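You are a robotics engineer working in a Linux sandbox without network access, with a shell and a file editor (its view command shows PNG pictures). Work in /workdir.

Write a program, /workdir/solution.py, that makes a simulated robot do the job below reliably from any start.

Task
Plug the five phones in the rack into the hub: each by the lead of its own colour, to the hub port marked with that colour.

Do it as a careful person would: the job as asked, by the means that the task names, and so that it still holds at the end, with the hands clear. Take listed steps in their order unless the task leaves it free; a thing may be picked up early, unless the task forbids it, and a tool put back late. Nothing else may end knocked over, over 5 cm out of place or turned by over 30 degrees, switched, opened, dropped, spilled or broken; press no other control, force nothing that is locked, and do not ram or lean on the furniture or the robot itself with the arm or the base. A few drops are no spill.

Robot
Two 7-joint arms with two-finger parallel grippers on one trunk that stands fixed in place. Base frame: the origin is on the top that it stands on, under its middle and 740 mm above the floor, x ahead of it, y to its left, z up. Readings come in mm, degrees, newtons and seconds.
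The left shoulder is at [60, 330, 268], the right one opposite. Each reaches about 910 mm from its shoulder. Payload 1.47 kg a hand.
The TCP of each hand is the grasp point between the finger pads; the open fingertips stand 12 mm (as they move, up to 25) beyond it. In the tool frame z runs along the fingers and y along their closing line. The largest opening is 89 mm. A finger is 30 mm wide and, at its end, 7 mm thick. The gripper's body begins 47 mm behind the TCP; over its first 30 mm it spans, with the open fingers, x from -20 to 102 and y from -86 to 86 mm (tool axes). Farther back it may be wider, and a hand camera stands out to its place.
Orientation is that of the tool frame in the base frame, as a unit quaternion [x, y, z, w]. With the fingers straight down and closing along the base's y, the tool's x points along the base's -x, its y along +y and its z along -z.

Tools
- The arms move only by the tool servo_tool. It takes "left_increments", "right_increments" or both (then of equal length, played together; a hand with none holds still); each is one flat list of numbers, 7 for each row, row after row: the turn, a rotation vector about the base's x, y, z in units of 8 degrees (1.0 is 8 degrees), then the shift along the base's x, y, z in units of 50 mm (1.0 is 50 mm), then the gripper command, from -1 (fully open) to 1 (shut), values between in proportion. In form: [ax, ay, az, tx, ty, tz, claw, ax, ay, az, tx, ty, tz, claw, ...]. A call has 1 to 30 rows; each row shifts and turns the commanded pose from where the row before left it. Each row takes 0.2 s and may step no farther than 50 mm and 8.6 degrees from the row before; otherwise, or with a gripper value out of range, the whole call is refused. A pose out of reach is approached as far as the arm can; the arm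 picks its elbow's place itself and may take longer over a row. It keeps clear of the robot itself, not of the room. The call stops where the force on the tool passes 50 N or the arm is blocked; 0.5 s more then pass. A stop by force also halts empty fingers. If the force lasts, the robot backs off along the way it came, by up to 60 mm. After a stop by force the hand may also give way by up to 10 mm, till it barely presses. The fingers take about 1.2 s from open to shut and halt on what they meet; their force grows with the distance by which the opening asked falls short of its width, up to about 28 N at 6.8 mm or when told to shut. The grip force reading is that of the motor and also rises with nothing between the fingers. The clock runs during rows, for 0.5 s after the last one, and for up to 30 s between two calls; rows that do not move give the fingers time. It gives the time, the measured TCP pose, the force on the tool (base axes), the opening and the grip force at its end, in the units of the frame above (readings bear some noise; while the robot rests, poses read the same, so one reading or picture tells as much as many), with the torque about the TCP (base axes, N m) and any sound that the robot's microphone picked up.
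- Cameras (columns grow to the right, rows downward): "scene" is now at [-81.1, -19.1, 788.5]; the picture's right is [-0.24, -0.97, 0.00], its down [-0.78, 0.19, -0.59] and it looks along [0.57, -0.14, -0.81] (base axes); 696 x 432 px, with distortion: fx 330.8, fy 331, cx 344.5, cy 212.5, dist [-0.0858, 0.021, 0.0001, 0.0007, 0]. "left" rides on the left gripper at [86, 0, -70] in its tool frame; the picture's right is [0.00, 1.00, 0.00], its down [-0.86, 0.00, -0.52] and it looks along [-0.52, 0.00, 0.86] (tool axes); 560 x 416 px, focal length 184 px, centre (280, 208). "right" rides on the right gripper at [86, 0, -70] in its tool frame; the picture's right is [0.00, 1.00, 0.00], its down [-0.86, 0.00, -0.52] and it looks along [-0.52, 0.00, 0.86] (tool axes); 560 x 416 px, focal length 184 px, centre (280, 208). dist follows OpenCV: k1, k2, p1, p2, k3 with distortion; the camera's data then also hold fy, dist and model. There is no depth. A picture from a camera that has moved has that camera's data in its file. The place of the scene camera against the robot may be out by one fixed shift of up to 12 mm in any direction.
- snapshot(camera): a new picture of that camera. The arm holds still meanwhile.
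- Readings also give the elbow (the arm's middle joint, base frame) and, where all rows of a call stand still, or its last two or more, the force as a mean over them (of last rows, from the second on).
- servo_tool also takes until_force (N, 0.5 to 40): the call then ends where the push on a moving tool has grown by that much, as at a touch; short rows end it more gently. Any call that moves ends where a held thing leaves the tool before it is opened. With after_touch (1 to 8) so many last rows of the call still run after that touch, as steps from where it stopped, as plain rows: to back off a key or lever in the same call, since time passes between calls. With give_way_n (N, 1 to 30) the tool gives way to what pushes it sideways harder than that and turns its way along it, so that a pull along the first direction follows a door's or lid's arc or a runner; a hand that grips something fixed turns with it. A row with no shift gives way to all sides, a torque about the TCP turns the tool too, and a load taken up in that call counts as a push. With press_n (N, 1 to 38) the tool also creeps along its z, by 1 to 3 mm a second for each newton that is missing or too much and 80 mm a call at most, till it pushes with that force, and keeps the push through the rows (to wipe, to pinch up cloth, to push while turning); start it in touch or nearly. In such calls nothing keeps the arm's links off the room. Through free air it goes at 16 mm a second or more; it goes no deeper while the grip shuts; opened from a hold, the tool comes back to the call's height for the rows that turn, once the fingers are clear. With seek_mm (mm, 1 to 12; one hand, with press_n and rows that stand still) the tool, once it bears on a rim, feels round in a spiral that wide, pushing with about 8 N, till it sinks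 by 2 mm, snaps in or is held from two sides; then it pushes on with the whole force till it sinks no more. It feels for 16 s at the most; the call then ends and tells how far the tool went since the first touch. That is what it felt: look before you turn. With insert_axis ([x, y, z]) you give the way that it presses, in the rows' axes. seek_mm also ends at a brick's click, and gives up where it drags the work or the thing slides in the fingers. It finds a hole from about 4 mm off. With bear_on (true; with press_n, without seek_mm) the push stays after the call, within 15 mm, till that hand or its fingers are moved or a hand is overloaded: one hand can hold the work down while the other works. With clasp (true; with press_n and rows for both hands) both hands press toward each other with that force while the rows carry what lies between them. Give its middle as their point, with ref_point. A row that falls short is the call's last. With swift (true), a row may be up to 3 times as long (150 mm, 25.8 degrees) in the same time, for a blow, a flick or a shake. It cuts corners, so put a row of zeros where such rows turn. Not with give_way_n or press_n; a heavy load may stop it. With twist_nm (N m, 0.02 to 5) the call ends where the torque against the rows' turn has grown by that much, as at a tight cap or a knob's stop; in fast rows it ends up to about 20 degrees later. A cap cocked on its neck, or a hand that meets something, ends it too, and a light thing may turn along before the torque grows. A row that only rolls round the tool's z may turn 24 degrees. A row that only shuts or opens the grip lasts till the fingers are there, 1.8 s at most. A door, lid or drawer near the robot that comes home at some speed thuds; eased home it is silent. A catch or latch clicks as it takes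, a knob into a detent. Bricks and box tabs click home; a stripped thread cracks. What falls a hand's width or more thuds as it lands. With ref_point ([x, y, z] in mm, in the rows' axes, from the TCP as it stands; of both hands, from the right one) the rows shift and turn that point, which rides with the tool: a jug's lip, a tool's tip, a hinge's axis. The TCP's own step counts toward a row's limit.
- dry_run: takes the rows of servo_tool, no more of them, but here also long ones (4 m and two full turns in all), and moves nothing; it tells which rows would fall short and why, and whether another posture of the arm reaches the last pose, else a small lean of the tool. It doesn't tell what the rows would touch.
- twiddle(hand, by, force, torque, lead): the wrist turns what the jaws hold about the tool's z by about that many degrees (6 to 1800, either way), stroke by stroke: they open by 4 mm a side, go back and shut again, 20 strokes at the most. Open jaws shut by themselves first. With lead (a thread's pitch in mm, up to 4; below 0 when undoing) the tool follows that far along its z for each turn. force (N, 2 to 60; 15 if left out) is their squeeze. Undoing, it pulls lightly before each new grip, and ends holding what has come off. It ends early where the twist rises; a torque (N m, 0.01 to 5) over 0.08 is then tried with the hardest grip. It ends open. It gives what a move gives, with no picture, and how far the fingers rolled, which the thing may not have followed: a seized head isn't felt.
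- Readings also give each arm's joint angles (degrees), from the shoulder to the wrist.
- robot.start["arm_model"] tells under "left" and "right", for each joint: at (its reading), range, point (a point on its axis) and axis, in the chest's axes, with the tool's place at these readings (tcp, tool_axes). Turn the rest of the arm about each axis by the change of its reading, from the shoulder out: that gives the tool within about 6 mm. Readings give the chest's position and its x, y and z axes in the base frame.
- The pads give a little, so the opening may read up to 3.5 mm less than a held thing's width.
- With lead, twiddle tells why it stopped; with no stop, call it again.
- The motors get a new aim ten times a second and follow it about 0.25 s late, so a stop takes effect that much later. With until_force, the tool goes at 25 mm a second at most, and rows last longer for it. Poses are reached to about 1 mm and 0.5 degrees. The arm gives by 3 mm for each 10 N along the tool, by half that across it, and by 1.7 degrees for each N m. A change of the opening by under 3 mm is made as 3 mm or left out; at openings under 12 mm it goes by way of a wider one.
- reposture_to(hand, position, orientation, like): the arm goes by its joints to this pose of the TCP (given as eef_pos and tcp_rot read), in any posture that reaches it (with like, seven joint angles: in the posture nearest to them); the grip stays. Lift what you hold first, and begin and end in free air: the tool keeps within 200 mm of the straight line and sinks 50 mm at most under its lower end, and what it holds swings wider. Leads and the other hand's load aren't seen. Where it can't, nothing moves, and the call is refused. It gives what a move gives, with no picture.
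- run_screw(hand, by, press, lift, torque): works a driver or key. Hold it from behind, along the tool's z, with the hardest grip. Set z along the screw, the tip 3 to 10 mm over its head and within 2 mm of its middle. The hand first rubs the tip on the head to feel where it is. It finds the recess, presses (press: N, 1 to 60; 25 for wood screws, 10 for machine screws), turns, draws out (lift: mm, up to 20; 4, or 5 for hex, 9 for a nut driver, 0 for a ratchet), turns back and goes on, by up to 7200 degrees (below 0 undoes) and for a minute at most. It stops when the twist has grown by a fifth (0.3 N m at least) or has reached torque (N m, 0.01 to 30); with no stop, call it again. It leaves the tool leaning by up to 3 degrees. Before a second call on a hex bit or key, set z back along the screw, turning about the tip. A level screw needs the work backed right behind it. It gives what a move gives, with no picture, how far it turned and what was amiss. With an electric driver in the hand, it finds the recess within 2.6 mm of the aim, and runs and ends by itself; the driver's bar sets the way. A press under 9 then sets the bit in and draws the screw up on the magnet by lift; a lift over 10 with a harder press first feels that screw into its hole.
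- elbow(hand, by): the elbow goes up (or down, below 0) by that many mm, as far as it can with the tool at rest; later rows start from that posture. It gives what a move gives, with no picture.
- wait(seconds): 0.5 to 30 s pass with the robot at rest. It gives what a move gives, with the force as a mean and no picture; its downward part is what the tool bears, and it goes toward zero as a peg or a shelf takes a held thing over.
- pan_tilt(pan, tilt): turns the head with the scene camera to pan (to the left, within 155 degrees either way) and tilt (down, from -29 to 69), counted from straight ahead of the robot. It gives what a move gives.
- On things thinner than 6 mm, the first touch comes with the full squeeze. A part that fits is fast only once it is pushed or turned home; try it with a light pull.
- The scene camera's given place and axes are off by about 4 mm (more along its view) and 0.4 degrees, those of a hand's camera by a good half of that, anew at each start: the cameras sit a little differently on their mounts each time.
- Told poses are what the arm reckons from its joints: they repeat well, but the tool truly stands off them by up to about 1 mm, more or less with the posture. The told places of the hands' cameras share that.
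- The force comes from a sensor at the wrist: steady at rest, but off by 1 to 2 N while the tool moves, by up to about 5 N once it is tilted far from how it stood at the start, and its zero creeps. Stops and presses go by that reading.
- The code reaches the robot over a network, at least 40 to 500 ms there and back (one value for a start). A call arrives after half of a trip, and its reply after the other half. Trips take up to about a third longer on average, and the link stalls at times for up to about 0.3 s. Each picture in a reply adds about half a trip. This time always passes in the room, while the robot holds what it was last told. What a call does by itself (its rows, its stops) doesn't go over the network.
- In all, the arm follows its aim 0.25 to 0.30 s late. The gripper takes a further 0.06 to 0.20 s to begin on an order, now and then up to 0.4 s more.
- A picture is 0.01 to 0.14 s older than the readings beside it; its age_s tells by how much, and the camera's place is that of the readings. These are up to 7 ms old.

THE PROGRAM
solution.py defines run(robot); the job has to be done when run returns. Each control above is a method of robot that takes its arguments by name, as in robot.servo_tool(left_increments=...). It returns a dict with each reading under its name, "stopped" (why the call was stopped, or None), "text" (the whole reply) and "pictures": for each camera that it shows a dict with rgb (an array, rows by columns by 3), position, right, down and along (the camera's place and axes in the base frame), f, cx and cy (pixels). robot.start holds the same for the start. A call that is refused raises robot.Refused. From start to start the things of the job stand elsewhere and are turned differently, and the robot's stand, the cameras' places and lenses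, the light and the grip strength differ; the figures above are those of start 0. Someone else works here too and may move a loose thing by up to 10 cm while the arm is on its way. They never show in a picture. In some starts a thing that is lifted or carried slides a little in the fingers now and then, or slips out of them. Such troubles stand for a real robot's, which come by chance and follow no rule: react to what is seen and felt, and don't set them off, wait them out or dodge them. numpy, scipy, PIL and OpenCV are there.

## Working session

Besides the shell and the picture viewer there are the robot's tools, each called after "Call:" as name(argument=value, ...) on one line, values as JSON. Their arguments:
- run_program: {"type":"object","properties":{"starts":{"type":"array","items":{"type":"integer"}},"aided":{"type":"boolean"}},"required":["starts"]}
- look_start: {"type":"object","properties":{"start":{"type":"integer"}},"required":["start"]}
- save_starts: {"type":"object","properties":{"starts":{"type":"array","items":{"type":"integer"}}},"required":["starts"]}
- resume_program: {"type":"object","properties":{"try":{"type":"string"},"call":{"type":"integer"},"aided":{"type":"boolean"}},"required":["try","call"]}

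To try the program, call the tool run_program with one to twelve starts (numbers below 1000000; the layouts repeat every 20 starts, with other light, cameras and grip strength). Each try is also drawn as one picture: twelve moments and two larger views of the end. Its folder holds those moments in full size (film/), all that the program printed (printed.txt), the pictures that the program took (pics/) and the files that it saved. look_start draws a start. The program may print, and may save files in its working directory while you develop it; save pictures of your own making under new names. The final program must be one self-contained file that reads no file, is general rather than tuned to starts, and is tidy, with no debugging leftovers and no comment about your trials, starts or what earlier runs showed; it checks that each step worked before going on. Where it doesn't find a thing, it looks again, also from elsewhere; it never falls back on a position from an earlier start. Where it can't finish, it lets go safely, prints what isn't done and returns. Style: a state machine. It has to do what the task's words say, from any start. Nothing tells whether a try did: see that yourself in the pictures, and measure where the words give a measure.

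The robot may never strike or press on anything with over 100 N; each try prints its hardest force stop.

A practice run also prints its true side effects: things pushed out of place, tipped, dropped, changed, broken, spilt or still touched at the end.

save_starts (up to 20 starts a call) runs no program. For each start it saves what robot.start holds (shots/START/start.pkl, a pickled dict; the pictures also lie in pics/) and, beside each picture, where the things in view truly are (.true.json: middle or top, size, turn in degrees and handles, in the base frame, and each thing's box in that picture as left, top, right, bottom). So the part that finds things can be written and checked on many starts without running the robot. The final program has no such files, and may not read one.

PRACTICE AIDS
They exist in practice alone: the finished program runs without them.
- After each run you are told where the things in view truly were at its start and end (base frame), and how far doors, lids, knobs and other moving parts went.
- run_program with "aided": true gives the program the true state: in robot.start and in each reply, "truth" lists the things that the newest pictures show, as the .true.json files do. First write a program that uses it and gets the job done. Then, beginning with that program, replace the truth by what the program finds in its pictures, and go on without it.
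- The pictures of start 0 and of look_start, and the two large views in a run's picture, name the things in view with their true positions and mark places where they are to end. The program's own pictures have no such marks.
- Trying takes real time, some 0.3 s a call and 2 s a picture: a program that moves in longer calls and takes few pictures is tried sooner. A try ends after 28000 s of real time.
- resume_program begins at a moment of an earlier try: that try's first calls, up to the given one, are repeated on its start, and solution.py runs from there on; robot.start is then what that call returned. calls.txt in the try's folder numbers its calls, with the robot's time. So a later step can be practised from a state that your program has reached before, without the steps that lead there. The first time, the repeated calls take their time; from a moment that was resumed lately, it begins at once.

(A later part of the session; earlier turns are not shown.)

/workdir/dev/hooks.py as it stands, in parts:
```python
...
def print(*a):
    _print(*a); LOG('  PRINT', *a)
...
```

Call:
save_starts(starts=[1020,1021,1022,1023,1024,1025,1026,1027,1028,1029,1030,1031,1032,1033,1034,1035,1036,1037,1038,1039])

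```text
shots/1020: start.pkl, pics/000_scene.true.json, pics/000_right.true.json, pics/000_left.true.json
shots/1021: start.pkl, pics/000_scene.true.json, pics/000_right.true.json, pics/000_left.true.json
shots/1022: start.pkl, pics/000_scene.true.json, pics/000_right.true.json, pics/000_left.true.json
shots/1023: start.pkl, pics/000_scene.true.json, pics/000_right.true.json, pics/000_left.true.json
shots/1024: start.pkl, pics/000_scene.true.json, pics/000_right.true.json, pics/000_left.true.json
shots/1025: start.pkl, pics/000_scene.true.json, pics/000_right.true.json, pics/000_left.true.json
shots/1026: start.pkl, pics/000_scene.true.json, pics/000_right.true.json, pics/000_left.true.json
shots/1027: start.pkl, pics/000_scene.true.json, pics/000_right.true.json, pics/000_left.true.json
shots/1028: start.pkl, pics/000_scene.true.json, pics/000_right.true.json, pics/000_left.true.json
shots/1029: start.pkl, pics/000_scene.true.json, pics/000_right.true.json, pics/000_left.true.json
shots/1030: start.pkl, pics/000_scene.true.json, pics/000_right.true.json, pics/000_left.true.json
shots/1031: start.pkl, pics/000_scene.true.json, pics/000_right.true.json, pics/000_left.true.json
shots/1032: start.pkl, pics/000_scene.true.json, pics/000_right.true.json, pics/000_left.true.json
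shots/1033: start.pkl, pics/000_scene.true.json, pics/000_right.true.json, pics/000_left.true.json
shots/1034: start.pkl, pics/000_scene.true.json, pics/000_right.true.json, pics/000_left.true.json
shots/1035: start.pkl, pics/000_scene.true.json, pics/000_right.true.json, pics/000_left.true.json
shots/1036: start.pkl, pics/000_scene.true.json, pics/000_right.true.json, pics/000_left.true.json
shots/1037: start.pkl, pics/000_scene.true.json, pics/000_right.true.json, pics/000_left.true.json
shots/1038: start.pkl, pics/000_scene.true.json, pics/000_right.true.json, pics/000_left.true.json
shots/1039: start.pkl, pics/000_scene.true.json, pics/000_right.true.json, pics/000_left.true.json
```

Call:
save_starts(starts=[1040,1041,1042,1043,1044,1045,1046,1047,1048,1049,1050,1051,1052,1053,1054,1055,1056,1057,1058,1059])

```text
shots/1040: start.pkl, pics/000_scene.true.json, pics/000_right.true.json, pics/000_left.true.json
shots/1041: start.pkl, pics/000_scene.true.json, pics/000_right.true.json, pics/000_left.true.json
shots/1042: start.pkl, pics/000_scene.true.json, pics/000_right.true.json, pics/000_left.true.json
shots/1043: start.pkl, pics/000_scene.true.json, pics/000_right.true.json, pics/000_left.true.json
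shots/1044: start.pkl, pics/000_scene.true.json, pics/000_right.true.json, pics/000_left.true.json
shots/1045: start.pkl, pics/000_scene.true.json, pics/000_right.true.json, pics/000_left.true.json
shots/1046: start.pkl, pics/000_scene.true.json, pics/000_right.true.json, pics/000_left.true.json
shots/1047: start.pkl, pics/000_scene.true.json, pics/000_right.true.json, pics/000_left.true.json
shots/1048: start.pkl, pics/000_scene.true.json, pics/000_right.true.json, pics/000_left.true.json
shots/1049: start.pkl, pics/000_scene.true.json, pics/000_right.true.json, pics/000_left.true.json
shots/1050: start.pkl, pics/000_scene.true.json, pics/000_right.true.json, pics/000_left.true.json
shots/1051: start.pkl, pics/000_scene.true.json, pics/000_right.true.json, pics/000_left.true.json
shots/1052: start.pkl, pics/000_scene.true.json, pics/000_right.true.json, pics/000_left.true.json
shots/1053: start.pkl, pics/000_scene.true.json, pics/000_right.true.json, pics/000_left.true.json
shots/1054: start.pkl, pics/000_scene.true.json, pics/000_right.true.json, pics/000_left.true.json
shots/1055: start.pkl, pics/000_scene.true.json, pics/000_right.true.json, pics/000_left.true.json
shots/1056: start.pkl, pics/000_scene.true.json, pics/000_right.true.json, pics/000_left.true.json
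shots/1057: start.pkl, pics/000_scene.true.json, pics/000_right.true.json, pics/000_left.true.json
shots/1058: start.pkl, pics/000_scene.true.json, pics/000_right.true.json, pics/000_left.true.json
shots/1059: start.pkl, pics/000_scene.true.json, pics/000_right.true.json, pics/000_left.true.json
```

Call:
save_starts(starts=[1060,1061,1062,1063,1064,1065,1066,1067,1068,1069,1070,1071,1072,1073,1074,1075,1076,1077,1078,1079])

```text
shots/1060: start.pkl, pics/000_scene.true.json, pics/000_right.true.json, pics/000_left.true.json
shots/1061: start.pkl, pics/000_scene.true.json, pics/000_right.true.json, pics/000_left.true.json
shots/1062: start.pkl, pics/000_scene.true.json, pics/000_right.true.json, pics/000_left.true.json
shots/1063: start.pkl, pics/000_scene.true.json, pics/000_right.true.json, pics/000_left.true.json
shots/1064: start.pkl, pics/000_scene.true.json, pics/000_right.true.json, pics/000_left.true.json
shots/1065: start.pkl, pics/000_scene.true.json, pics/000_right.true.json, pics/000_left.true.json
shots/1066: start.pkl, pics/000_scene.true.json, pics/000_right.true.json, pics/000_left.true.json
shots/1067: start.pkl, pics/000_scene.true.json, pics/000_right.true.json, pics/000_left.true.json
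shots/1068: start.pkl, pics/000_scene.true.json, pics/000_right.true.json, pics/000_left.true.json
shots/1069: start.pkl, pics/000_scene.true.json, pics/000_right.true.json, pics/000_left.true.json
shots/1070: start.pkl, pics/000_scene.true.json, pics/000_right.true.json, pics/000_left.true.json
shots/1071: start.pkl, pics/000_scene.true.json, pics/000_right.true.json, pics/000_left.true.json
shots/1072: start.pkl, pics/000_scene.true.json, pics/000_right.true.json, pics/000_left.true.json
shots/1073: start.pkl, pics/000_scene.true.json, pics/000_right.true.json, pics/000_left.true.json
shots/1074: start.pkl, pics/000_scene.true.json, pics/000_right.true.json, pics/000_left.true.json
shots/1075: start.pkl, pics/000_scene.true.json, pics/000_right.true.json, pics/000_left.true.json
shots/1076: start.pkl, pics/000_scene.true.json, pics/000_right.true.json, pics/000_left.true.json
shots/1077: start.pkl, pics/000_scene.true.json, pics/000_right.true.json, pics/000_left.true.json
shots/1078: start.pkl, pics/000_scene.true.json, pics/000_right.true.json, pics/000_left.true.json
shots/1079: start.pkl, pics/000_scene.true.json, pics/000_right.true.json, pics/000_left.true.json
```

Call:
save_starts(starts=[1080,1081,1082,1083,1084,1085,1086,1087,1088,1089,1090,1091,1092,1093,1094,1095,1096,1097,1098,1099])

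```text
shots/1080: start.pkl, pics/000_scene.true.json, pics/000_right.true.json, pics/000_left.true.json
shots/1081: start.pkl, pics/000_scene.true.json, pics/000_right.true.json, pics/000_left.true.json
shots/1082: start.pkl, pics/000_scene.true.json, pics/000_right.true.json, pics/000_left.true.json
shots/1083: start.pkl, pics/000_scene.true.json, pics/000_right.true.json, pics/000_left.true.json
shots/1084: start.pkl, pics/000_scene.true.json, pics/000_right.true.json, pics/000_left.true.json
shots/1085: start.pkl, pics/000_scene.true.json, pics/000_right.true.json, pics/000_left.true.json
shots/1086: start.pkl, pics/000_scene.true.json, pics/000_right.true.json, pics/000_left.true.json
shots/1087: start.pkl, pics/000_scene.true.json, pics/000_right.true.json, pics/000_left.true.json
shots/1088: start.pkl, pics/000_scene.true.json, pics/000_right.true.json, pics/000_left.true.json
shots/1089: start.pkl, pics/000_scene.true.json, pics/000_right.true.json, pics/000_left.true.json
shots/1090: start.pkl, pics/000_scene.true.json, pics/000_right.true.json, pics/000_left.true.json
shots/1091: start.pkl, pics/000_scene.true.json, pics/000_right.true.json, pics/000_left.true.json
shots/1092: start.pkl, pics/000_scene.true.json, pics/000_right.true.json, pics/000_left.true.json
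shots/1093: start.pkl, pics/000_scene.true.json, pics/000_right.true.json, pics/000_left.true.json
shots/1094: start.pkl, pics/000_scene.true.json, pics/000_right.true.json, pics/000_left.true.json
shots/1095: start.pkl, pics/000_scene.true.json, pics/000_right.true.json, pics/000_left.true.json
shots/1096: start.pkl, pics/000_scene.true.json, pics/000_right.true.json, pics/000_left.true.json
shots/1097: start.pkl, pics/000_scene.true.json, pics/000_right.true.json, pics/000_left.true.json
shots/1098: start.pkl, pics/000_scene.true.json, pics/000_right.true.json, pics/000_left.true.json
shots/1099: start.pkl, pics/000_scene.true.json, pics/000_right.true.json, pics/000_left.true.json
```

Call:
save_starts(starts=[1100,1101,1102,1103,1104,1105,1106,1107,1108,1109,1110,1111,1112,1113,1114,1115,1116,1117,1118,1119])

```text
shots/1100: start.pkl, pics/000_scene.true.json, pics/000_right.true.json, pics/000_left.true.json
shots/1101: start.pkl, pics/000_scene.true.json, pics/000_right.true.json, pics/000_left.true.json
shots/1102: start.pkl, pics/000_scene.true.json, pics/000_right.true.json, pics/000_left.true.json
shots/1103: start.pkl, pics/000_scene.true.json, pics/000_right.true.json, pics/000_left.true.json
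shots/1104: start.pkl, pics/000_scene.true.json, pics/000_right.true.json, pics/000_left.true.json
shots/1105: start.pkl, pics/000_scene.true.json, pics/000_right.true.json, pics/000_left.true.json
shots/1106: start.pkl, pics/000_scene.true.json, pics/000_right.true.json, pics/000_left.true.json
shots/1107: start.pkl, pics/000_scene.true.json, pics/000_right.true.json, pics/000_left.true.json
shots/1108: start.pkl, pics/000_scene.true.json, pics/000_right.true.json, pics/000_left.true.json
shots/1109: start.pkl, pics/000_scene.true.json, pics/000_right.true.json, pics/000_left.true.json
shots/1110: start.pkl, pics/000_scene.true.json, pics/000_right.true.json, pics/000_left.true.json
shots/1111: start.pkl, pics/000_scene.true.json, pics/000_right.true.json, pics/000_left.true.json
shots/1112: start.pkl, pics/000_scene.true.json, pics/000_right.true.json, pics/000_left.true.json
shots/1113: start.pkl, pics/000_scene.true.json, pics/000_right.true.json, pics/000_left.true.json
shots/1114: start.pkl, pics/000_scene.true.json, pics/000_right.true.json, pics/000_left.true.json
shots/1115: start.pkl, pics/000_scene.true.json, pics/000_right.true.json, pics/000_left.true.json
shots/1116: start.pkl, pics/000_scene.true.json, pics/000_right.true.json, pics/000_left.true.json
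shots/1117: start.pkl, pics/000_scene.true.json, pics/000_right.true.json, pics/000_left.true.json
shots/1118: start.pkl, pics/000_scene.true.json, pics/000_right.true.json, pics/000_left.true.json
shots/1119: start.pkl, pics/000_scene.true.json, pics/000_right.true.json, pics/000_left.true.json
```

Call:
save_starts(starts=[1120,1121,1122,1123,1124,1125,1126,1127,1128,1129,1130,1131,1132,1133,1134,1135,1136,1137,1138,1139])

```text
shots/1120: start.pkl, pics/000_scene.true.json, pics/000_right.true.json, pics/000_left.true.json
shots/1121: start.pkl, pics/000_scene.true.json, pics/000_right.true.json, pics/000_left.true.json
shots/1122: start.pkl, pics/000_scene.true.json, pics/000_right.true.json, pics/000_left.true.json
shots/1123: start.pkl, pics/000_scene.true.json, pics/000_right.true.json, pics/000_left.true.json
shots/1124: start.pkl, pics/000_scene.true.json, pics/000_right.true.json, pics/000_left.true.json
shots/1125: start.pkl, pics/000_scene.true.json, pics/000_right.true.json, pics/000_left.true.json
shots/1126: start.pkl, pics/000_scene.true.json, pics/000_right.true.json, pics/000_left.true.json
shots/1127: start.pkl, pics/000_scene.true.json, pics/000_right.true.json, pics/000_left.true.json
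shots/1128: start.pkl, pics/000_scene.true.json, pics/000_right.true.json, pics/000_left.true.json
shots/1129: start.pkl, pics/000_scene.true.json, pics/000_right.true.json, pics/000_left.true.json
shots/1130: start.pkl, pics/000_scene.true.json, pics/000_right.true.json, pics/000_left.true.json
shots/1131: start.pkl, pics/000_scene.true.json, pics/000_right.true.json, pics/000_left.true.json
shots/1132: start.pkl, pics/000_scene.true.json, pics/000_right.true.json, pics/000_left.true.json
shots/1133: start.pkl, pics/000_scene.true.json, pics/000_right.true.json, pics/000_left.true.json
shots/1134: start.pkl, pics/000_scene.true.json, pics/000_right.true.json, pics/000_left.true.json
shots/1135: start.pkl, pics/000_scene.true.json, pics/000_right.true.json, pics/000_left.true.json
shots/1136: start.pkl, pics/000_scene.true.json, pics/000_right.true.json, pics/000_left.true.json
shots/1137: start.pkl, pics/000_scene.true.json, pics/000_right.true.json, pics/000_left.true.json
shots/1138: start.pkl, pics/000_scene.true.json, pics/000_right.true.json, pics/000_left.true.json
shots/1139: start.pkl, pics/000_scene.true.json, pics/000_right.true.json, pics/000_left.true.json
```

Call:
save_starts(starts=[1140,1141,1142,1143,1144,1145,1146,1147,1148,1149,1150,1151,1152,1153,1154,1155,1156,1157,1158,1159])

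```text
shots/1140: start.pkl, pics/000_scene.true.json, pics/000_right.true.json, pics/000_left.true.json
shots/1141: start.pkl, pics/000_scene.true.json, pics/000_right.true.json, pics/000_left.true.json
shots/1142: start.pkl, pics/000_scene.true.json, pics/000_right.true.json, pics/000_left.true.json
shots/1143: start.pkl, pics/000_scene.true.json, pics/000_right.true.json, pics/000_left.true.json
shots/1144: start.pkl, pics/000_scene.true.json, pics/000_right.true.json, pics/000_left.true.json
shots/1145: start.pkl, pics/000_scene.true.json, pics/000_right.true.json, pics/000_left.true.json
shots/1146: start.pkl, pics/000_scene.true.json, pics/000_right.true.json, pics/000_left.true.json
shots/1147: start.pkl, pics/000_scene.true.json, pics/000_right.true.json, pics/000_left.true.json
shots/1148: start.pkl, pics/000_scene.true.json, pics/000_right.true.json, pics/000_left.true.json
shots/1149: start.pkl, pics/000_scene.true.json, pics/000_right.true.json, pics/000_left.true.json
shots/1150: start.pkl, pics/000_scene.true.json, pics/000_right.true.json, pics/000_left.true.json
shots/1151: start.pkl, pics/000_scene.true.json, pics/000_right.true.json, pics/000_left.true.json
shots/1152: start.pkl, pics/000_scene.true.json, pics/000_right.true.json, pics/000_left.true.json
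shots/1153: start.pkl, pics/000_scene.true.json, pics/000_right.true.json, pics/000_left.true.json
shots/1154: start.pkl, pics/000_scene.true.json, pics/000_right.true.json, pics/000_left.true.json
shots/1155: start.pkl, pics/000_scene.true.json, pics/000_right.true.json, pics/000_left.true.json
shots/1156: start.pkl, pics/000_scene.true.json, pics/000_right.true.json, pics/000_left.true.json
shots/1157: start.pkl, pics/000_scene.true.json, pics/000_right.true.json, pics/000_left.true.json
shots/1158: start.pkl, pics/000_scene.true.json, pics/000_right.true.json, pics/000_left.true.json
shots/1159: start.pkl, pics/000_scene.true.json, pics/000_right.true.json, pics/000_left.true.json
```

Call:
save_starts(starts=[1160,1161,1162,1163,1164,1165,1166,1167,1168,1169,1170,1171,1172,1173,1174,1175,1176,1177,1178,1179])

```text
shots/1160: start.pkl, pics/000_scene.true.json, pics/000_right.true.json, pics/000_left.true.json
shots/1161: start.pkl, pics/000_scene.true.json, pics/000_right.true.json, pics/000_left.true.json
shots/1162: start.pkl, pics/000_scene.true.json, pics/000_right.true.json, pics/000_left.true.json
shots/1163: start.pkl, pics/000_scene.true.json, pics/000_right.true.json, pics/000_left.true.json
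shots/1164: start.pkl, pics/000_scene.true.json, pics/000_right.true.json, pics/000_left.true.json
shots/1165: start.pkl, pics/000_scene.true.json, pics/000_right.true.json, pics/000_left.true.json
shots/1166: start.pkl, pics/000_scene.true.json, pics/000_right.true.json, pics/000_left.true.json
shots/1167: start.pkl, pics/000_scene.true.json, pics/000_right.true.json, pics/000_left.true.json
shots/1168: start.pkl, pics/000_scene.true.json, pics/000_right.true.json, pics/000_left.true.json
shots/1169: start.pkl, pics/000_scene.true.json, pics/000_right.true.json, pics/000_left.true.json
shots/1170: start.pkl, pics/000_scene.true.json, pics/000_right.true.json, pics/000_left.true.json
shots/1171: start.pkl, pics/000_scene.true.json, pics/000_right.true.json, pics/000_left.true.json
shots/1172: start.pkl, pics/000_scene.true.json, pics/000_right.true.json, pics/000_left.true.json
shots/1173: start.pkl, pics/000_scene.true.json, pics/000_right.true.json, pics/000_left.true.json
shots/1174: start.pkl, pics/000_scene.true.json, pics/000_right.true.json, pics/000_left.true.json
shots/1175: start.pkl, pics/000_scene.true.json, pics/000_right.true.json, pics/000_left.true.json
shots/1176: start.pkl, pics/000_scene.true.json, pics/000_right.true.json, pics/000_left.true.json
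shots/1177: start.pkl, pics/000_scene.true.json, pics/000_right.true.json, pics/000_left.true.json
shots/1178: start.pkl, pics/000_scene.true.json, pics/000_right.true.json, pics/000_left.true.json
shots/1179: start.pkl, pics/000_scene.true.json, pics/000_right.true.json, pics/000_left.true.json
```

Call:
save_starts(starts=[1180,1181,1182,1183,1184,1185,1186,1187,1188,1189,1190,1191,1192,1193,1194,1195,1196,1197,1198,1199])

```text
shots/1180: start.pkl, pics/000_scene.true.json, pics/000_right.true.json, pics/000_left.true.json
shots/1181: start.pkl, pics/000_scene.true.json, pics/000_right.true.json, pics/000_left.true.json
shots/1182: start.pkl, pics/000_scene.true.json, pics/000_right.true.json, pics/000_left.true.json
shots/1183: start.pkl, pics/000_scene.true.json, pics/000_right.true.json, pics/000_left.true.json
shots/1184: start.pkl, pics/000_scene.true.json, pics/000_right.true.json, pics/000_left.true.json
shots/1185: start.pkl, pics/000_scene.true.json, pics/000_right.true.json, pics/000_left.true.json
shots/1186: start.pkl, pics/000_scene.true.json, pics/000_right.true.json, pics/000_left.true.json
shots/1187: start.pkl, pics/000_scene.true.json, pics/000_right.true.json, pics/000_left.true.json
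shots/1188: start.pkl, pics/000_scene.true.json, pics/000_right.true.json, pics/000_left.true.json
shots/1189: start.pkl, pics/000_scene.true.json, pics/000_right.true.json, pics/000_left.true.json
shots/1190: start.pkl, pics/000_scene.true.json, pics/000_right.true.json, pics/000_left.true.json
shots/1191: start.pkl, pics/000_scene.true.json, pics/000_right.true.json, pics/000_left.true.json
shots/1192: start.pkl, pics/000_scene.true.json, pics/000_right.true.json, pics/000_left.true.json
shots/1193: start.pkl, pics/000_scene.true.json, pics/000_right.true.json, pics/000_left.true.json
shots/1194: start.pkl, pics/000_scene.true.json, pics/000_right.true.json, pics/000_left.true.json
shots/1195: start.pkl, pics/000_scene.true.json, pics/000_right.true.json, pics/000_left.true.json
shots/1196: start.pkl, pics/000_scene.true.json, pics/000_right.true.json, pics/000_left.true.json
shots/1197: start.pkl, pics/000_scene.true.json, pics/000_right.true.json, pics/000_left.true.json
shots/1198: start.pkl, pics/000_scene.true.json, pics/000_right.true.json, pics/000_left.true.json
shots/1199: start.pkl, pics/000_scene.true.json, pics/000_right.true.json, pics/000_left.true.json
```

```bash
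cd /workdir; nproc; cat > dev/t50.py <<'E'
import cv2,numpy as np,glob,pickle
np.set_printoptions(precision=2,suppress=True,linewidth=200)
rows=[]
for f in sorted(glob.glob('shots/*/pics/000_*.png')+glob.glob('runs/03[6-9]*/pics/000_*.png')):
    rgb=cv2.imread(f)[...,::-1].astype(np.float32); light=rgb.mean(2)
    ok=(rgb.max(2)<250)&(light>30)
    w=np.median(rgb[ok]/light[ok,None],axis=0)
    g=cv2.GaussianBlur(rgb,(0,0),1.5); hp=(rgb-g)
    flat=(cv2.blur(np.abs(cv2.Laplacian(g.mean(2),cv2.CV_32F)),(7,7))<0.5)&ok
    noise=1.48*np.median(np.abs(hp[flat][:,1])); cn=1.48*np.median(np.abs((hp[...,0]-hp[...,2])[flat]))
    gx=np.hypot(cv2.Sobel(light,cv2.CV_32F,1,0),cv2.Sobel(light,cv2.CV_32F,0,1))/8
    gg=np.hypot(cv2.Sobel(g.mean(2),cv2.CV_32F,1,0),cv2.Sobel(g.mean(2),cv2.CV_32F,0,1))/8
    e=gg>np.percentile(gg,99)
    rows.append((f,np.ptp(w),*w,np.percentile(light,80),np.percentile(light,2),(rgb.max(2)>=250).mean(),noise,cn,gx[e].mean()/gg[e].mean()))
pickle.dump(rows,open('tmp/cams.pkl','wb'))
names='cast r g b light80 black clipped noise chromanoise sharp'.split()
for cam in('left','right','scene'):
    R=[r for r in rows if cam in r[0]]; A=np.array([r[1:] for r in R]); print(cam,len(R))
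    for i,n in enumerate(names): print('  %-12s'%n,np.percentile(A[:,i],[0,1,5,25,50,75,95,99,100]))
R=[r for r in rows if 'scene' not in r[0]]
for i,s in((0,-1),(4,1),(4,-1),(6,-1),(7,-1),(8,-1),(9,1)):
    print(names[i],[(r[0].split('/')[1][-4:]+r[0].split('_')[-1][0],round(float(r[1+i]),2)) for r in sorted(R,key=lambda r:s*r[1+i])[:14]])
E
python dev/t50.py
```

```text
2
left 268
  cast         [0.   0.01 0.02 0.04 0.06 0.1  0.15 0.24 0.86]
  r            [0.56 0.92 0.97 1.   1.02 1.04 1.07 1.09 1.13]
  g            [0.99 0.99 0.99 1.   1.01 1.01 1.02 1.03 1.03]
  b            [0.87 0.9  0.92 0.95 0.97 1.   1.03 1.07 1.42]
  light80      [130.   136.9  145.9  161.58 173.83 186.67 204.   217.66 253.33]
  black        [ 6.    7.23  8.78 11.92 14.33 16.67 20.43 22.44 23.  ]
  clipped      [0.   0.   0.   0.   0.   0.   0.05 0.1  0.36]
  noise        [0.66 0.67 0.69 0.85 1.17 1.57 2.1  2.22 2.24]
  chromanoise  [0.51 0.52 0.53 0.6  0.78 1.02 1.34 1.41 1.44]
  sharp        [1.46 1.5  1.55 1.73 1.84 1.96 2.16 2.23 2.34]
right 268
  cast         [0.01 0.01 0.02 0.04 0.07 0.11 0.15 0.2  0.23]
  r            [0.93 0.94 0.97 1.   1.03 1.05 1.08 1.09 1.1 ]
  g            [0.98 0.99 0.99 1.   1.01 1.01 1.02 1.02 1.03]
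  b            [0.88 0.89 0.92 0.95 0.96 0.99 1.03 1.04 1.06]
  light80      [120.   137.45 147.23 162.67 174.33 189.75 219.88 236.41 254.  ]
  black        [ 3.67  4.89  6.33  9.   11.   13.67 19.33 23.   23.33]
  clipped      [0.   0.   0.   0.   0.   0.   0.1  0.17 0.27]
  noise        [0.65 0.67 0.72 0.88 1.15 1.58 2.12 2.18 2.2 ]
  chromanoise  [0.51 0.52 0.54 0.61 0.77 1.01 1.34 1.4  1.42]
  sharp        [1.49 1.5  1.56 1.73 1.83 1.96 2.1  2.18 2.23]
scene 268
  cast         [0.   0.01 0.02 0.04 0.06 0.1  0.16 0.23 0.25]
  r            [0.87 0.94 0.97 1.   1.02 1.05 1.08 1.11 1.12]
  g            [0.98 0.99 0.99 1.   1.01 1.01 1.02 1.03 1.03]
  b            [0.87 0.88 0.92 0.95 0.97 0.99 1.02 1.05 1.09]
  light80      [107.67 145.36 157.9  171.58 179.5  192.33 210.55 226.2  237.  ]
  black        [ 3.67  4.11  5.    8.67 13.   18.   22.67 24.22 29.  ]
  clipped      [0.   0.   0.   0.   0.01 0.02 0.07 0.1  0.17]
  noise        [0.69 0.71 0.76 0.91 1.13 1.61 2.07 2.23 2.26]
  chromanoise  [0.51 0.52 0.53 0.61 0.73 1.02 1.32 1.43 1.44]
  sharp        [1.51 1.55 1.59 1.64 1.71 1.77 1.89 1.91 1.92]
cast [('t301l', 0.86), ('1100l', 0.26), ('1061l', 0.25), ('1027l', 0.23), ('1039r', 0.23), ('1185r', 0.21), ('1072r', 0.21), ('1073r', 0.2), ('1039l', 0.19), ('18l', 0.18), ('1054r', 0.18), ('1046r', 0.17), ('1119l', 0.17), ('1130l', 0.17)]
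light80 [('1135r', 120.0), ('t133r', 124.33), ('1189l', 130.0), ('t214l', 133.67), ('t139l', 135.33), ('1045r', 137.0), ('rt67l', 137.67), ('1159r', 137.67), ('1148l', 138.33), ('1142l', 138.67), ('1129l', 139.0), ('1179r', 139.0), ('1129r', 139.33), ('0l', 140.67)]
light80 [('1190r', 254.0), ('1152l', 253.33), ('1115r', 247.67), ('1120r', 242.67), ('1038r', 233.33), ('1134r', 232.67), ('1155r', 229.67), ('1016r', 227.67), ('1100r', 225.0), ('1117r', 223.67), ('1194r', 223.67), ('1154l', 223.33), ('1047r', 221.67), ('t143r', 221.0)]
clipped [('t301l', 0.36), ('1152l', 0.28), ('1190r', 0.27), ('1120r', 0.23), ('1115r', 0.21), ('1038r', 0.15), ('1117r', 0.15), ('1194r', 0.14), ('1155r', 0.13), ('rt64r', 0.13), ('1134r', 0.12), ('1100r', 0.12), ('1035r', 0.12), ('t316r', 0.11)]
noise [('t135l', 2.24), ('1009l', 2.22), ('t138l', 2.22), ('1002l', 2.22), ('1083l', 2.21), ('1000l', 2.2), ('1182r', 2.2), ('1175l', 2.2), ('1068r', 2.18), ('1189r', 2.18), ('1124l', 2.18), ('1123l', 2.18), ('1118r', 2.17), ('rt62r', 2.17)]
chromanoise [('t135l', 1.44), ('1009l', 1.44), ('1182r', 1.42), ('1002l', 1.42), ('rt62r', 1.42), ('t138l', 1.41), ('1068r', 1.4), ('1083l', 1.4), ('1124l', 1.4), ('1175l', 1.4), ('1189r', 1.4), ('1000l', 1.4), ('18l', 1.4), ('1024r', 1.39)]
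sharp [('1092l', 1.46), ('11l', 1.48), ('1106r', 1.49), ('1142r', 1.49), ('1004l', 1.49), ('t214r', 1.5), ('14l', 1.5), ('1139r', 1.5), ('1087l', 1.5), ('1187r', 1.51), ('t208l', 1.51), ('0l', 1.51), ('2354l', 1.52), ('rt62l', 1.53)]
```

```bash
cd /workdir; ls; ls dev; cat dev/src/20_picture.py; cat dev/src/30_rack.py
```

```text
__pycache__
dev
pics
runs
shots
solution.py
start0
tmp
base.py
build.sh
e1.py
e2.py
e3.py
e4.py
e5.py
e6.py
e7.py
e8.py
e9.py
ed.py
events.py
faults.py
final_a.py
hooks.py
last.sh
looks.py
mont.py
shim.py
sol.py
src
src_014
src_021
src_025
src_026
src_032
src_033
src_036
summ.py
t1.py
t10.py
t11.py
t12.py
t13.py
t14.py
t15.py
t2.py
t20.py
t21.py
t22.py
t23.py
t24.py
t25.py
t26.py
t27.py
t28.py
t3.py
t30.py
t31.py
t32.py
t33.py
t34.py
t35.py
t36.py
t37.py
t38.py
t39.py
t4.py
t40.py
t41.py
t42.py
t43.py
t44.py
t45.py
t46.py
t47.py
t48.py
t5.py
t50.py
t6.py
t7.py
t8.py
t9.py
truth.py
util.py
x1.py
x2.py
x3.py
x3a.py
x4.py
x5.py
x5a.py
x5b.py
# ------------------------------------------------------------------ pictures

def told_camera(data):
    axes = np.column_stack([data["right"], data["down"], data["along"]])
    return Pose(np.array(data["position"], float), Rotation.from_matrix(axes).as_matrix())


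class Picture:
    """A white-balanced picture with its camera's pose and, if a hand carries it, that hand's."""

    def __init__(self, data, camera=None, hand=None, opening=0.0):
        self.data, self.hand, self.opening = data, hand, opening
        self.camera = camera or told_camera(data)
        rgb = np.asarray(data["rgb"], np.float32)
        light = rgb.mean(2)
        plain = (np.ptp(rgb, axis=2) < 0.3 * light) & (rgb.max(2) < 250)
        bright = plain & (light >= np.percentile(light[plain], 55))
        self.rgb = rgb * (200.0 / np.median(rgb[bright], axis=0)).astype(np.float32)
        red, green, blue = self.rgb.transpose(2, 0, 1)
        self.chroma = np.dstack([red - (green + blue) / 2, (green - blue) * np.float32(np.sqrt(0.75))])
        self.shape = light.shape
        self._tints, self._shares = {}, {}

    def project(self, points):
        """Pixel places (column, row) of points in the base frame."""
        local = self.camera.to_local(points)
        depth = np.maximum(local[..., 2], 1e-3)
        x, y = np.clip(local[..., 0] / depth, -9, 9), np.clip(local[..., 1] / depth, -9, 9)
        if "dist" in self.data:
            k1, k2, p1, p2, k3 = self.data["dist"]
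            r2 = x * x + y * y
            gain = 1 + r2 * (k1 + r2 * (k2 + r2 * k3))
            x, y = (x * gain + 2 * p1 * x * y + p2 * (r2 + 2 * x * x),
                    y * gain + 2 * p2 * x * y + p1 * (r2 + 2 * y * y))
        focal = self.data["f"]
        return np.stack([self.data["cx"] - 0.5 + focal * x,
                         self.data["cy"] - 0.5 + self.data.get("fy", focal) * y], -1)

    def tint(self, colour):
        """How much of the colour each pixel holds; greys and other colours give nothing."""
        if colour not in self._tints:
            hue = heading(HUES[colour]).astype(np.float32)
            along = self.chroma @ hue[:2]
            across = np.abs(self.chroma @ np.array([-hue[1], hue[0]]))
            self._tints[colour] = np.maximum(along - 3.0 * np.maximum(across - 0.25 * along - 3.0, 0), 0)
        return self._tints[colour]

    def share(self, colour):
        """The colour's cover of each pixel, from 0 to 1, evened out over light and shade."""
        if colour not in self._shares:
            tint = cv2.GaussianBlur(self.tint(colour), (0, 0), 0.6)
            level = cv2.GaussianBlur(cv2.dilate(tint, np.ones((5, 5))), (0, 0), 1.0)
            floor = 45.0 if colour == "yellow" else 24.0
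            self._shares[colour] = np.clip(2.0 * tint / np.maximum(level, floor) - 0.6, 0, 1)
        return self._shares[colour]

    def sample(self, image, points):
        """The image's values where these points (rows by columns by 3) appear."""
        pixels = self.project(points).astype(np.float32)
        return cv2.remap(image, pixels[..., 0], pixels[..., 1], cv2.INTER_LINEAR)

    def outline(self, points, grow=0):
        """A mask of the points' convex outline."""
        mask = np.zeros(self.shape, np.uint8)
        hull = cv2.convexHull(np.round(self.project(points)).astype(np.int32))
        cv2.fillConvexPoly(mask, hull, 1)
        if grow:
            cv2.polylines(mask, [hull], True, 1, 2 * grow + 1)
        return mask.astype(bool)

    def gripper(self, grow=2):
        """A mask of the hand that carries the camera, for openings up to 40 mm."""
        mask = np.zeros(self.shape, bool)
        if self.hand is not None:
            half = self.opening / 2
            finger = [(half, -25), (half + 7, -25), (half, 15), (half + 15, 12)]
            lever = [(half + 2, 12), (half + 16, 12), (half + 2, 50), (62, 50)]
            parts = [[(x, side * y, z) for x in (-15, 15) for y, z in part]
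                     for part in (finger, lever) for side in (-1, 1)]
            for part in parts + [box((-20, -50, 50), (35, 50, 80))]:
                mask |= self.outline(self.hand.to_world(part), grow)
        return mask


def ground_grid(low, high, step, height):
    """Level points between two corners; rows run along x, columns along y."""
    x, y = np.meshgrid(np.arange(low[0], high[0], step), np.arange(low[1], high[1], step), indexing="ij")
    return np.dstack([x, y, np.full_like(x, height, dtype=float)])


class Patch:
    """Some pixels of one picture and their tint, to be explained by the faces of a model."""

    def __init__(self, picture, image, region, faintest):
        rows, columns = np.nonzero(region)
        self.picture, self.pixels = picture, np.column_stack([columns, rows]).astype(float)
        self.values = image[region].astype(float)
        self.level = np.percentile(self.values, 85) if len(self.values) >= 30 else 0.0
        self.shows = self.level > faintest

    def cover(self, quad, blur=1.15):
        """How much of each pixel a convex four-cornered face covers in a soft picture."""
        sides = quad[[1, 2, 3, 0]] - quad
        sense = np.sign(sides[0, 0] * sides[1, 1] - sides[0, 1] * sides[1, 0])
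        inward = sense * sides[:, ::-1] * (-1, 1) / (np.hypot(sides[:, :1], sides[:, 1:]) + 1e-9)
        inside = np.tanh((self.pixels @ inward.T - (quad * inward).sum(1)) / blur) / 2
        return np.maximum(inside[:, 0] + inside[:, 2], 0) * np.maximum(inside[:, 1] + inside[:, 3], 0)

    def errors(self, layers):
        """What is left when the faces' layers are mixed to match the tint, in alike strengths."""
        layers = np.column_stack(layers)
        total = layers.sum(1)
        level = max(total @ self.values / (total @ total + 1e-6), 0.5 * self.level)
        pull = 1.5 * np.eye(layers.shape[1])
        strengths = np.linalg.solve(layers.T @ layers + pull, layers.T @ self.values + pull.diagonal() * level)
        return (layers @ np.maximum(strengths, 0.35 * level) - self.values) / self.level


def solve(misfits, start, spread):
    """The change that explains the patches best. spread: each part's likely size, 0 to keep it fixed."""
    spread = np.asarray(spread, float)
    free, change = spread > 0, np.array(start, float)

    def errors(values):
        change[free] = values
        pixels = np.concatenate(misfits(change))
        softened = pixels * np.sqrt(2 / (1 + np.hypot(1, pixels / 0.15)))
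        return np.concatenate([softened, 0.25 * values / spread[free]])

    best = least_squares(errors, change[free], x_scale=np.sqrt(spread[free]), max_nfev=20, ftol=1e-4, xtol=1e-4)
    change[free] = best.x
    return change


def root_mean_square(values):
    return float(np.sqrt(np.mean(np.square(values))))


# ---------------------------------------------------------------------- rack

@dataclass
class Rack:
    """Where the rack stands, and the b of each colour's hub port and phone."""
    pose: Pose
    ports: dict
    phones: dict

    def point(self, a, b, z=0.0):
        return self.pose.to_world((a, b, z))

    def socket(self, colour, kind):
        """The mouth of the socket that takes this plug, in rack axes."""
        if kind is FLAT_PLUG:
            return np.array([HUB_FRONT, self.ports[colour], PORT_HEIGHT])
        return np.array([PHONE_FRONT, self.phones[colour], SOCKET_HEIGHT])

    def distance(self, point):
        """How far a point lies outside the rack's footprint."""
        a, b, _ = self.pose.to_local(point)
        return float(np.hypot(max(RACK_BACK - a, a - RACK_FRONT, 0), max(abs(b) - RACK_HALF_WIDTH, 0)))

    def differs_from(self, pose, eye):
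        """Whether a pose seen from that point puts any socket farther off than such a view can err."""
        sockets = [self.socket(colour, kind) for colour in HUES for kind in (FLAT_PLUG, SMALL_PLUG)]
        here, there = self.pose.to_world(sockets), pose.to_world(sockets)
        return bool(np.any(np.linalg.norm(there - here, axis=1) > 0.022 * np.linalg.norm(here - eye, axis=1)))

    def coloured_parts(self, picture, colour, grow=3):
        """A mask of the rim of the phone's case and of the hub's mark that share a lead's colour."""
        phone, port = self.phones[colour], self.ports[colour]
        parts = [box((20, phone - 39, 41), (PHONE_FRONT, phone - 32, PHONE_TOP)),
                 box((20, phone + 32, 41), (PHONE_FRONT, phone + 39, PHONE_TOP)),
                 box((PHONE_FRONT - 12, phone - 39, 41), (PHONE_FRONT + 1, phone + 39, PHONE_TOP)),
                 box((8, port - 19, 95), (HUB_FRONT, port + 19, HUB_TOP))]
        return np.any([picture.outline(self.pose.to_world(part), grow) for part in parts], axis=0)


def spot_rack(pictures):
    """The rack's rough pose from the row of five coloured marks, or None."""
    step, best, found = 4.0, 2.6, None
    grid = ground_grid((-320, -560), (320, 560), step, HUB_TOP)
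    for picture in pictures:
        for yaw in range(-42, 43, 3):
            points = Pose(np.array([400.0, 0.0, 0.0]), turned(yaw)).to_world(grid)
            marks = []
            for colour in HUES:
                view = picture.sample(picture.share(colour), points)
                around = (cv2.boxFilter(view, -1, (15, 11), normalize=False)
                          - cv2.boxFilter(view, -1, (11, 9), normalize=False)) / 66
                marks.append(cv2.blur(view, (9, 5)) - 1.5 * around)
            slots = np.array([np.roll(marks, -round(b / step), axis=2) for b in PORT_SLOTS])
            score = np.minimum(slots.max(0).sum(0), slots.max(1).sum(0))
            peak = np.unravel_index(score.argmax(), score.shape)
            if score[peak] > best:
                best, found = score[peak], Pose((points[peak] - MARK_MIDDLE * heading(yaw)) * FLAT, turned(yaw))
    return found


def read_colours(pictures, pose, slots, low, high, height):
    """Gives each colour the slot whose patch, between two corners, shows it best."""
    seen = np.zeros((len(HUES), len(slots)))
    for picture in pictures:
        for row, colour in enumerate(HUES):
            share = picture.share(colour)
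            for column, b in enumerate(slots):
                patch = pose.to_world(ground_grid(low, high, 1.5, height) + (0, b, 0))
                seen[row, column] = max(seen[row, column], picture.sample(share, patch).mean())
    rows, columns = linear_sum_assignment(-seen)
    if seen[rows, columns].min() < 0.2:
        return None
    return {colour: slots[column] for colour, column in zip(HUES, columns)}


def read_rack(pictures, pose):
    ports = read_colours(pictures, pose, PORT_SLOTS, (14, -12), (29, 13), HUB_TOP)
    phones = read_colours(pictures, pose, PHONE_SLOTS, (PHONE_FRONT - 9, -25), (PHONE_FRONT + 1, 26), PHONE_TOP)
    return Rack(pose, ports, phones) if ports and phones else None


class MarkPatch(Patch):
    """One of the hub's marks, with the stripe below it on the hub's front."""

    def __init__(self, picture, colour, pose, b, margin, hidden):
        self.top = rectangle((MARK_MIDDLE, b, HUB_TOP), (MARK_HALF[0], 0, 0), (0, MARK_HALF[1], 0))
        self.stripe = rectangle((HUB_FRONT, b, STRIPE_HEIGHT), (0, 0, STRIPE_HALF), (0, MARK_HALF[1], 0))
        region = picture.outline(pose.to_world(self.top), margin) & ~hidden
        super().__init__(picture, picture.share(colour), region, 0.5)

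    def misfit(self, pose):
        layers = [self.cover(self.picture.project(pose.to_world(self.top)))]
        if pose.to_local(self.picture.camera.pos)[0] > HUB_FRONT + 5:
            layers.append(self.cover(self.picture.project(pose.to_world(self.stripe))))
        return self.errors(layers)


def fit_rack(pictures, rack, calibrate=False, hidden=None):
    """Fits the marks to one camera's pictures and gives the rack's pose, or None.

    To calibrate, the camera's place on its hand is fitted too and put right in the pictures.
    Otherwise the marks' height is left free, to take up what error remains in the camera's.
    """
    spread = (30, 30, 0, 10, 2, 2, 2, 0.3, 0.3, 0.3) if calibrate else (30, 30, 2, 10)
    cameras, change = [picture.camera for picture in pictures], np.zeros(len(spread))

    def pose_at(change):
        return Pose(rack.pose.pos + change[:3], turned(rack.pose.yaw + change[3]))

    def misfits(change):
        if calibrate:
            correction = Pose(change[4:7], Rotation.from_rotvec(change[7:], degrees=True).as_matrix())
            for picture, camera in zip(pictures, cameras):
                picture.camera = camera.carrying(correction)
        pose = pose_at(change)
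        return [patch.misfit(pose) for patch in patches]

    for margin in (8, 3):
        patches = []
        for picture in pictures:
            mask = picture.gripper(6 if calibrate else 2) | (False if hidden is None else hidden)
            patches += [MarkPatch(picture, colour, pose_at(change), b, margin, mask)
                        for colour, b in rack.ports.items()]
        patches = [patch for patch in patches if patch.shows]
        if len(patches) < 2:
            return None
        change = solve(misfits, change, spread)
        matched = sum(root_mean_square(misfit) < 0.2 for misfit in misfits(change))
    change[2] = 0.0
    return pose_at(change) if matched >= max(2, 0.5 * len(patches)) else None


def measure_socket(picture, rack, colour):
    """How far along b the phone's socket shows from its place in the rack, and how unsure that is."""
    step, mouth = 0.25, rack.socket(colour, SMALL_PLUG)
    z, b = np.mgrid[-7:7 + step:step, -14:14 + step:step]
    points = rack.pose.to_world(mouth + np.dstack([np.zeros_like(b), b, z]))
    face = picture.sample(picture.tint(colour), points)
    z, b = np.mgrid[-4.5:4.5 + step:step, -8:8 + step:step]
    hole = (1 - np.tanh((np.abs(b) - 5.5) / 0.8)) * (1 - np.tanh((np.abs(z) - 2.9) / 1.1))
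    match = cv2.matchTemplate(face, -hole.astype(np.float32), cv2.TM_CCOEFF_NORMED)
    if match.max() < 0.45:
        return 0.0, 2.0
    aside = (match.max(0).argmax() - (match.shape[1] - 1) / 2) * step
    return (aside, 0.7) if match.max() > 0.75 else (0.85 * aside, 1.1)
```

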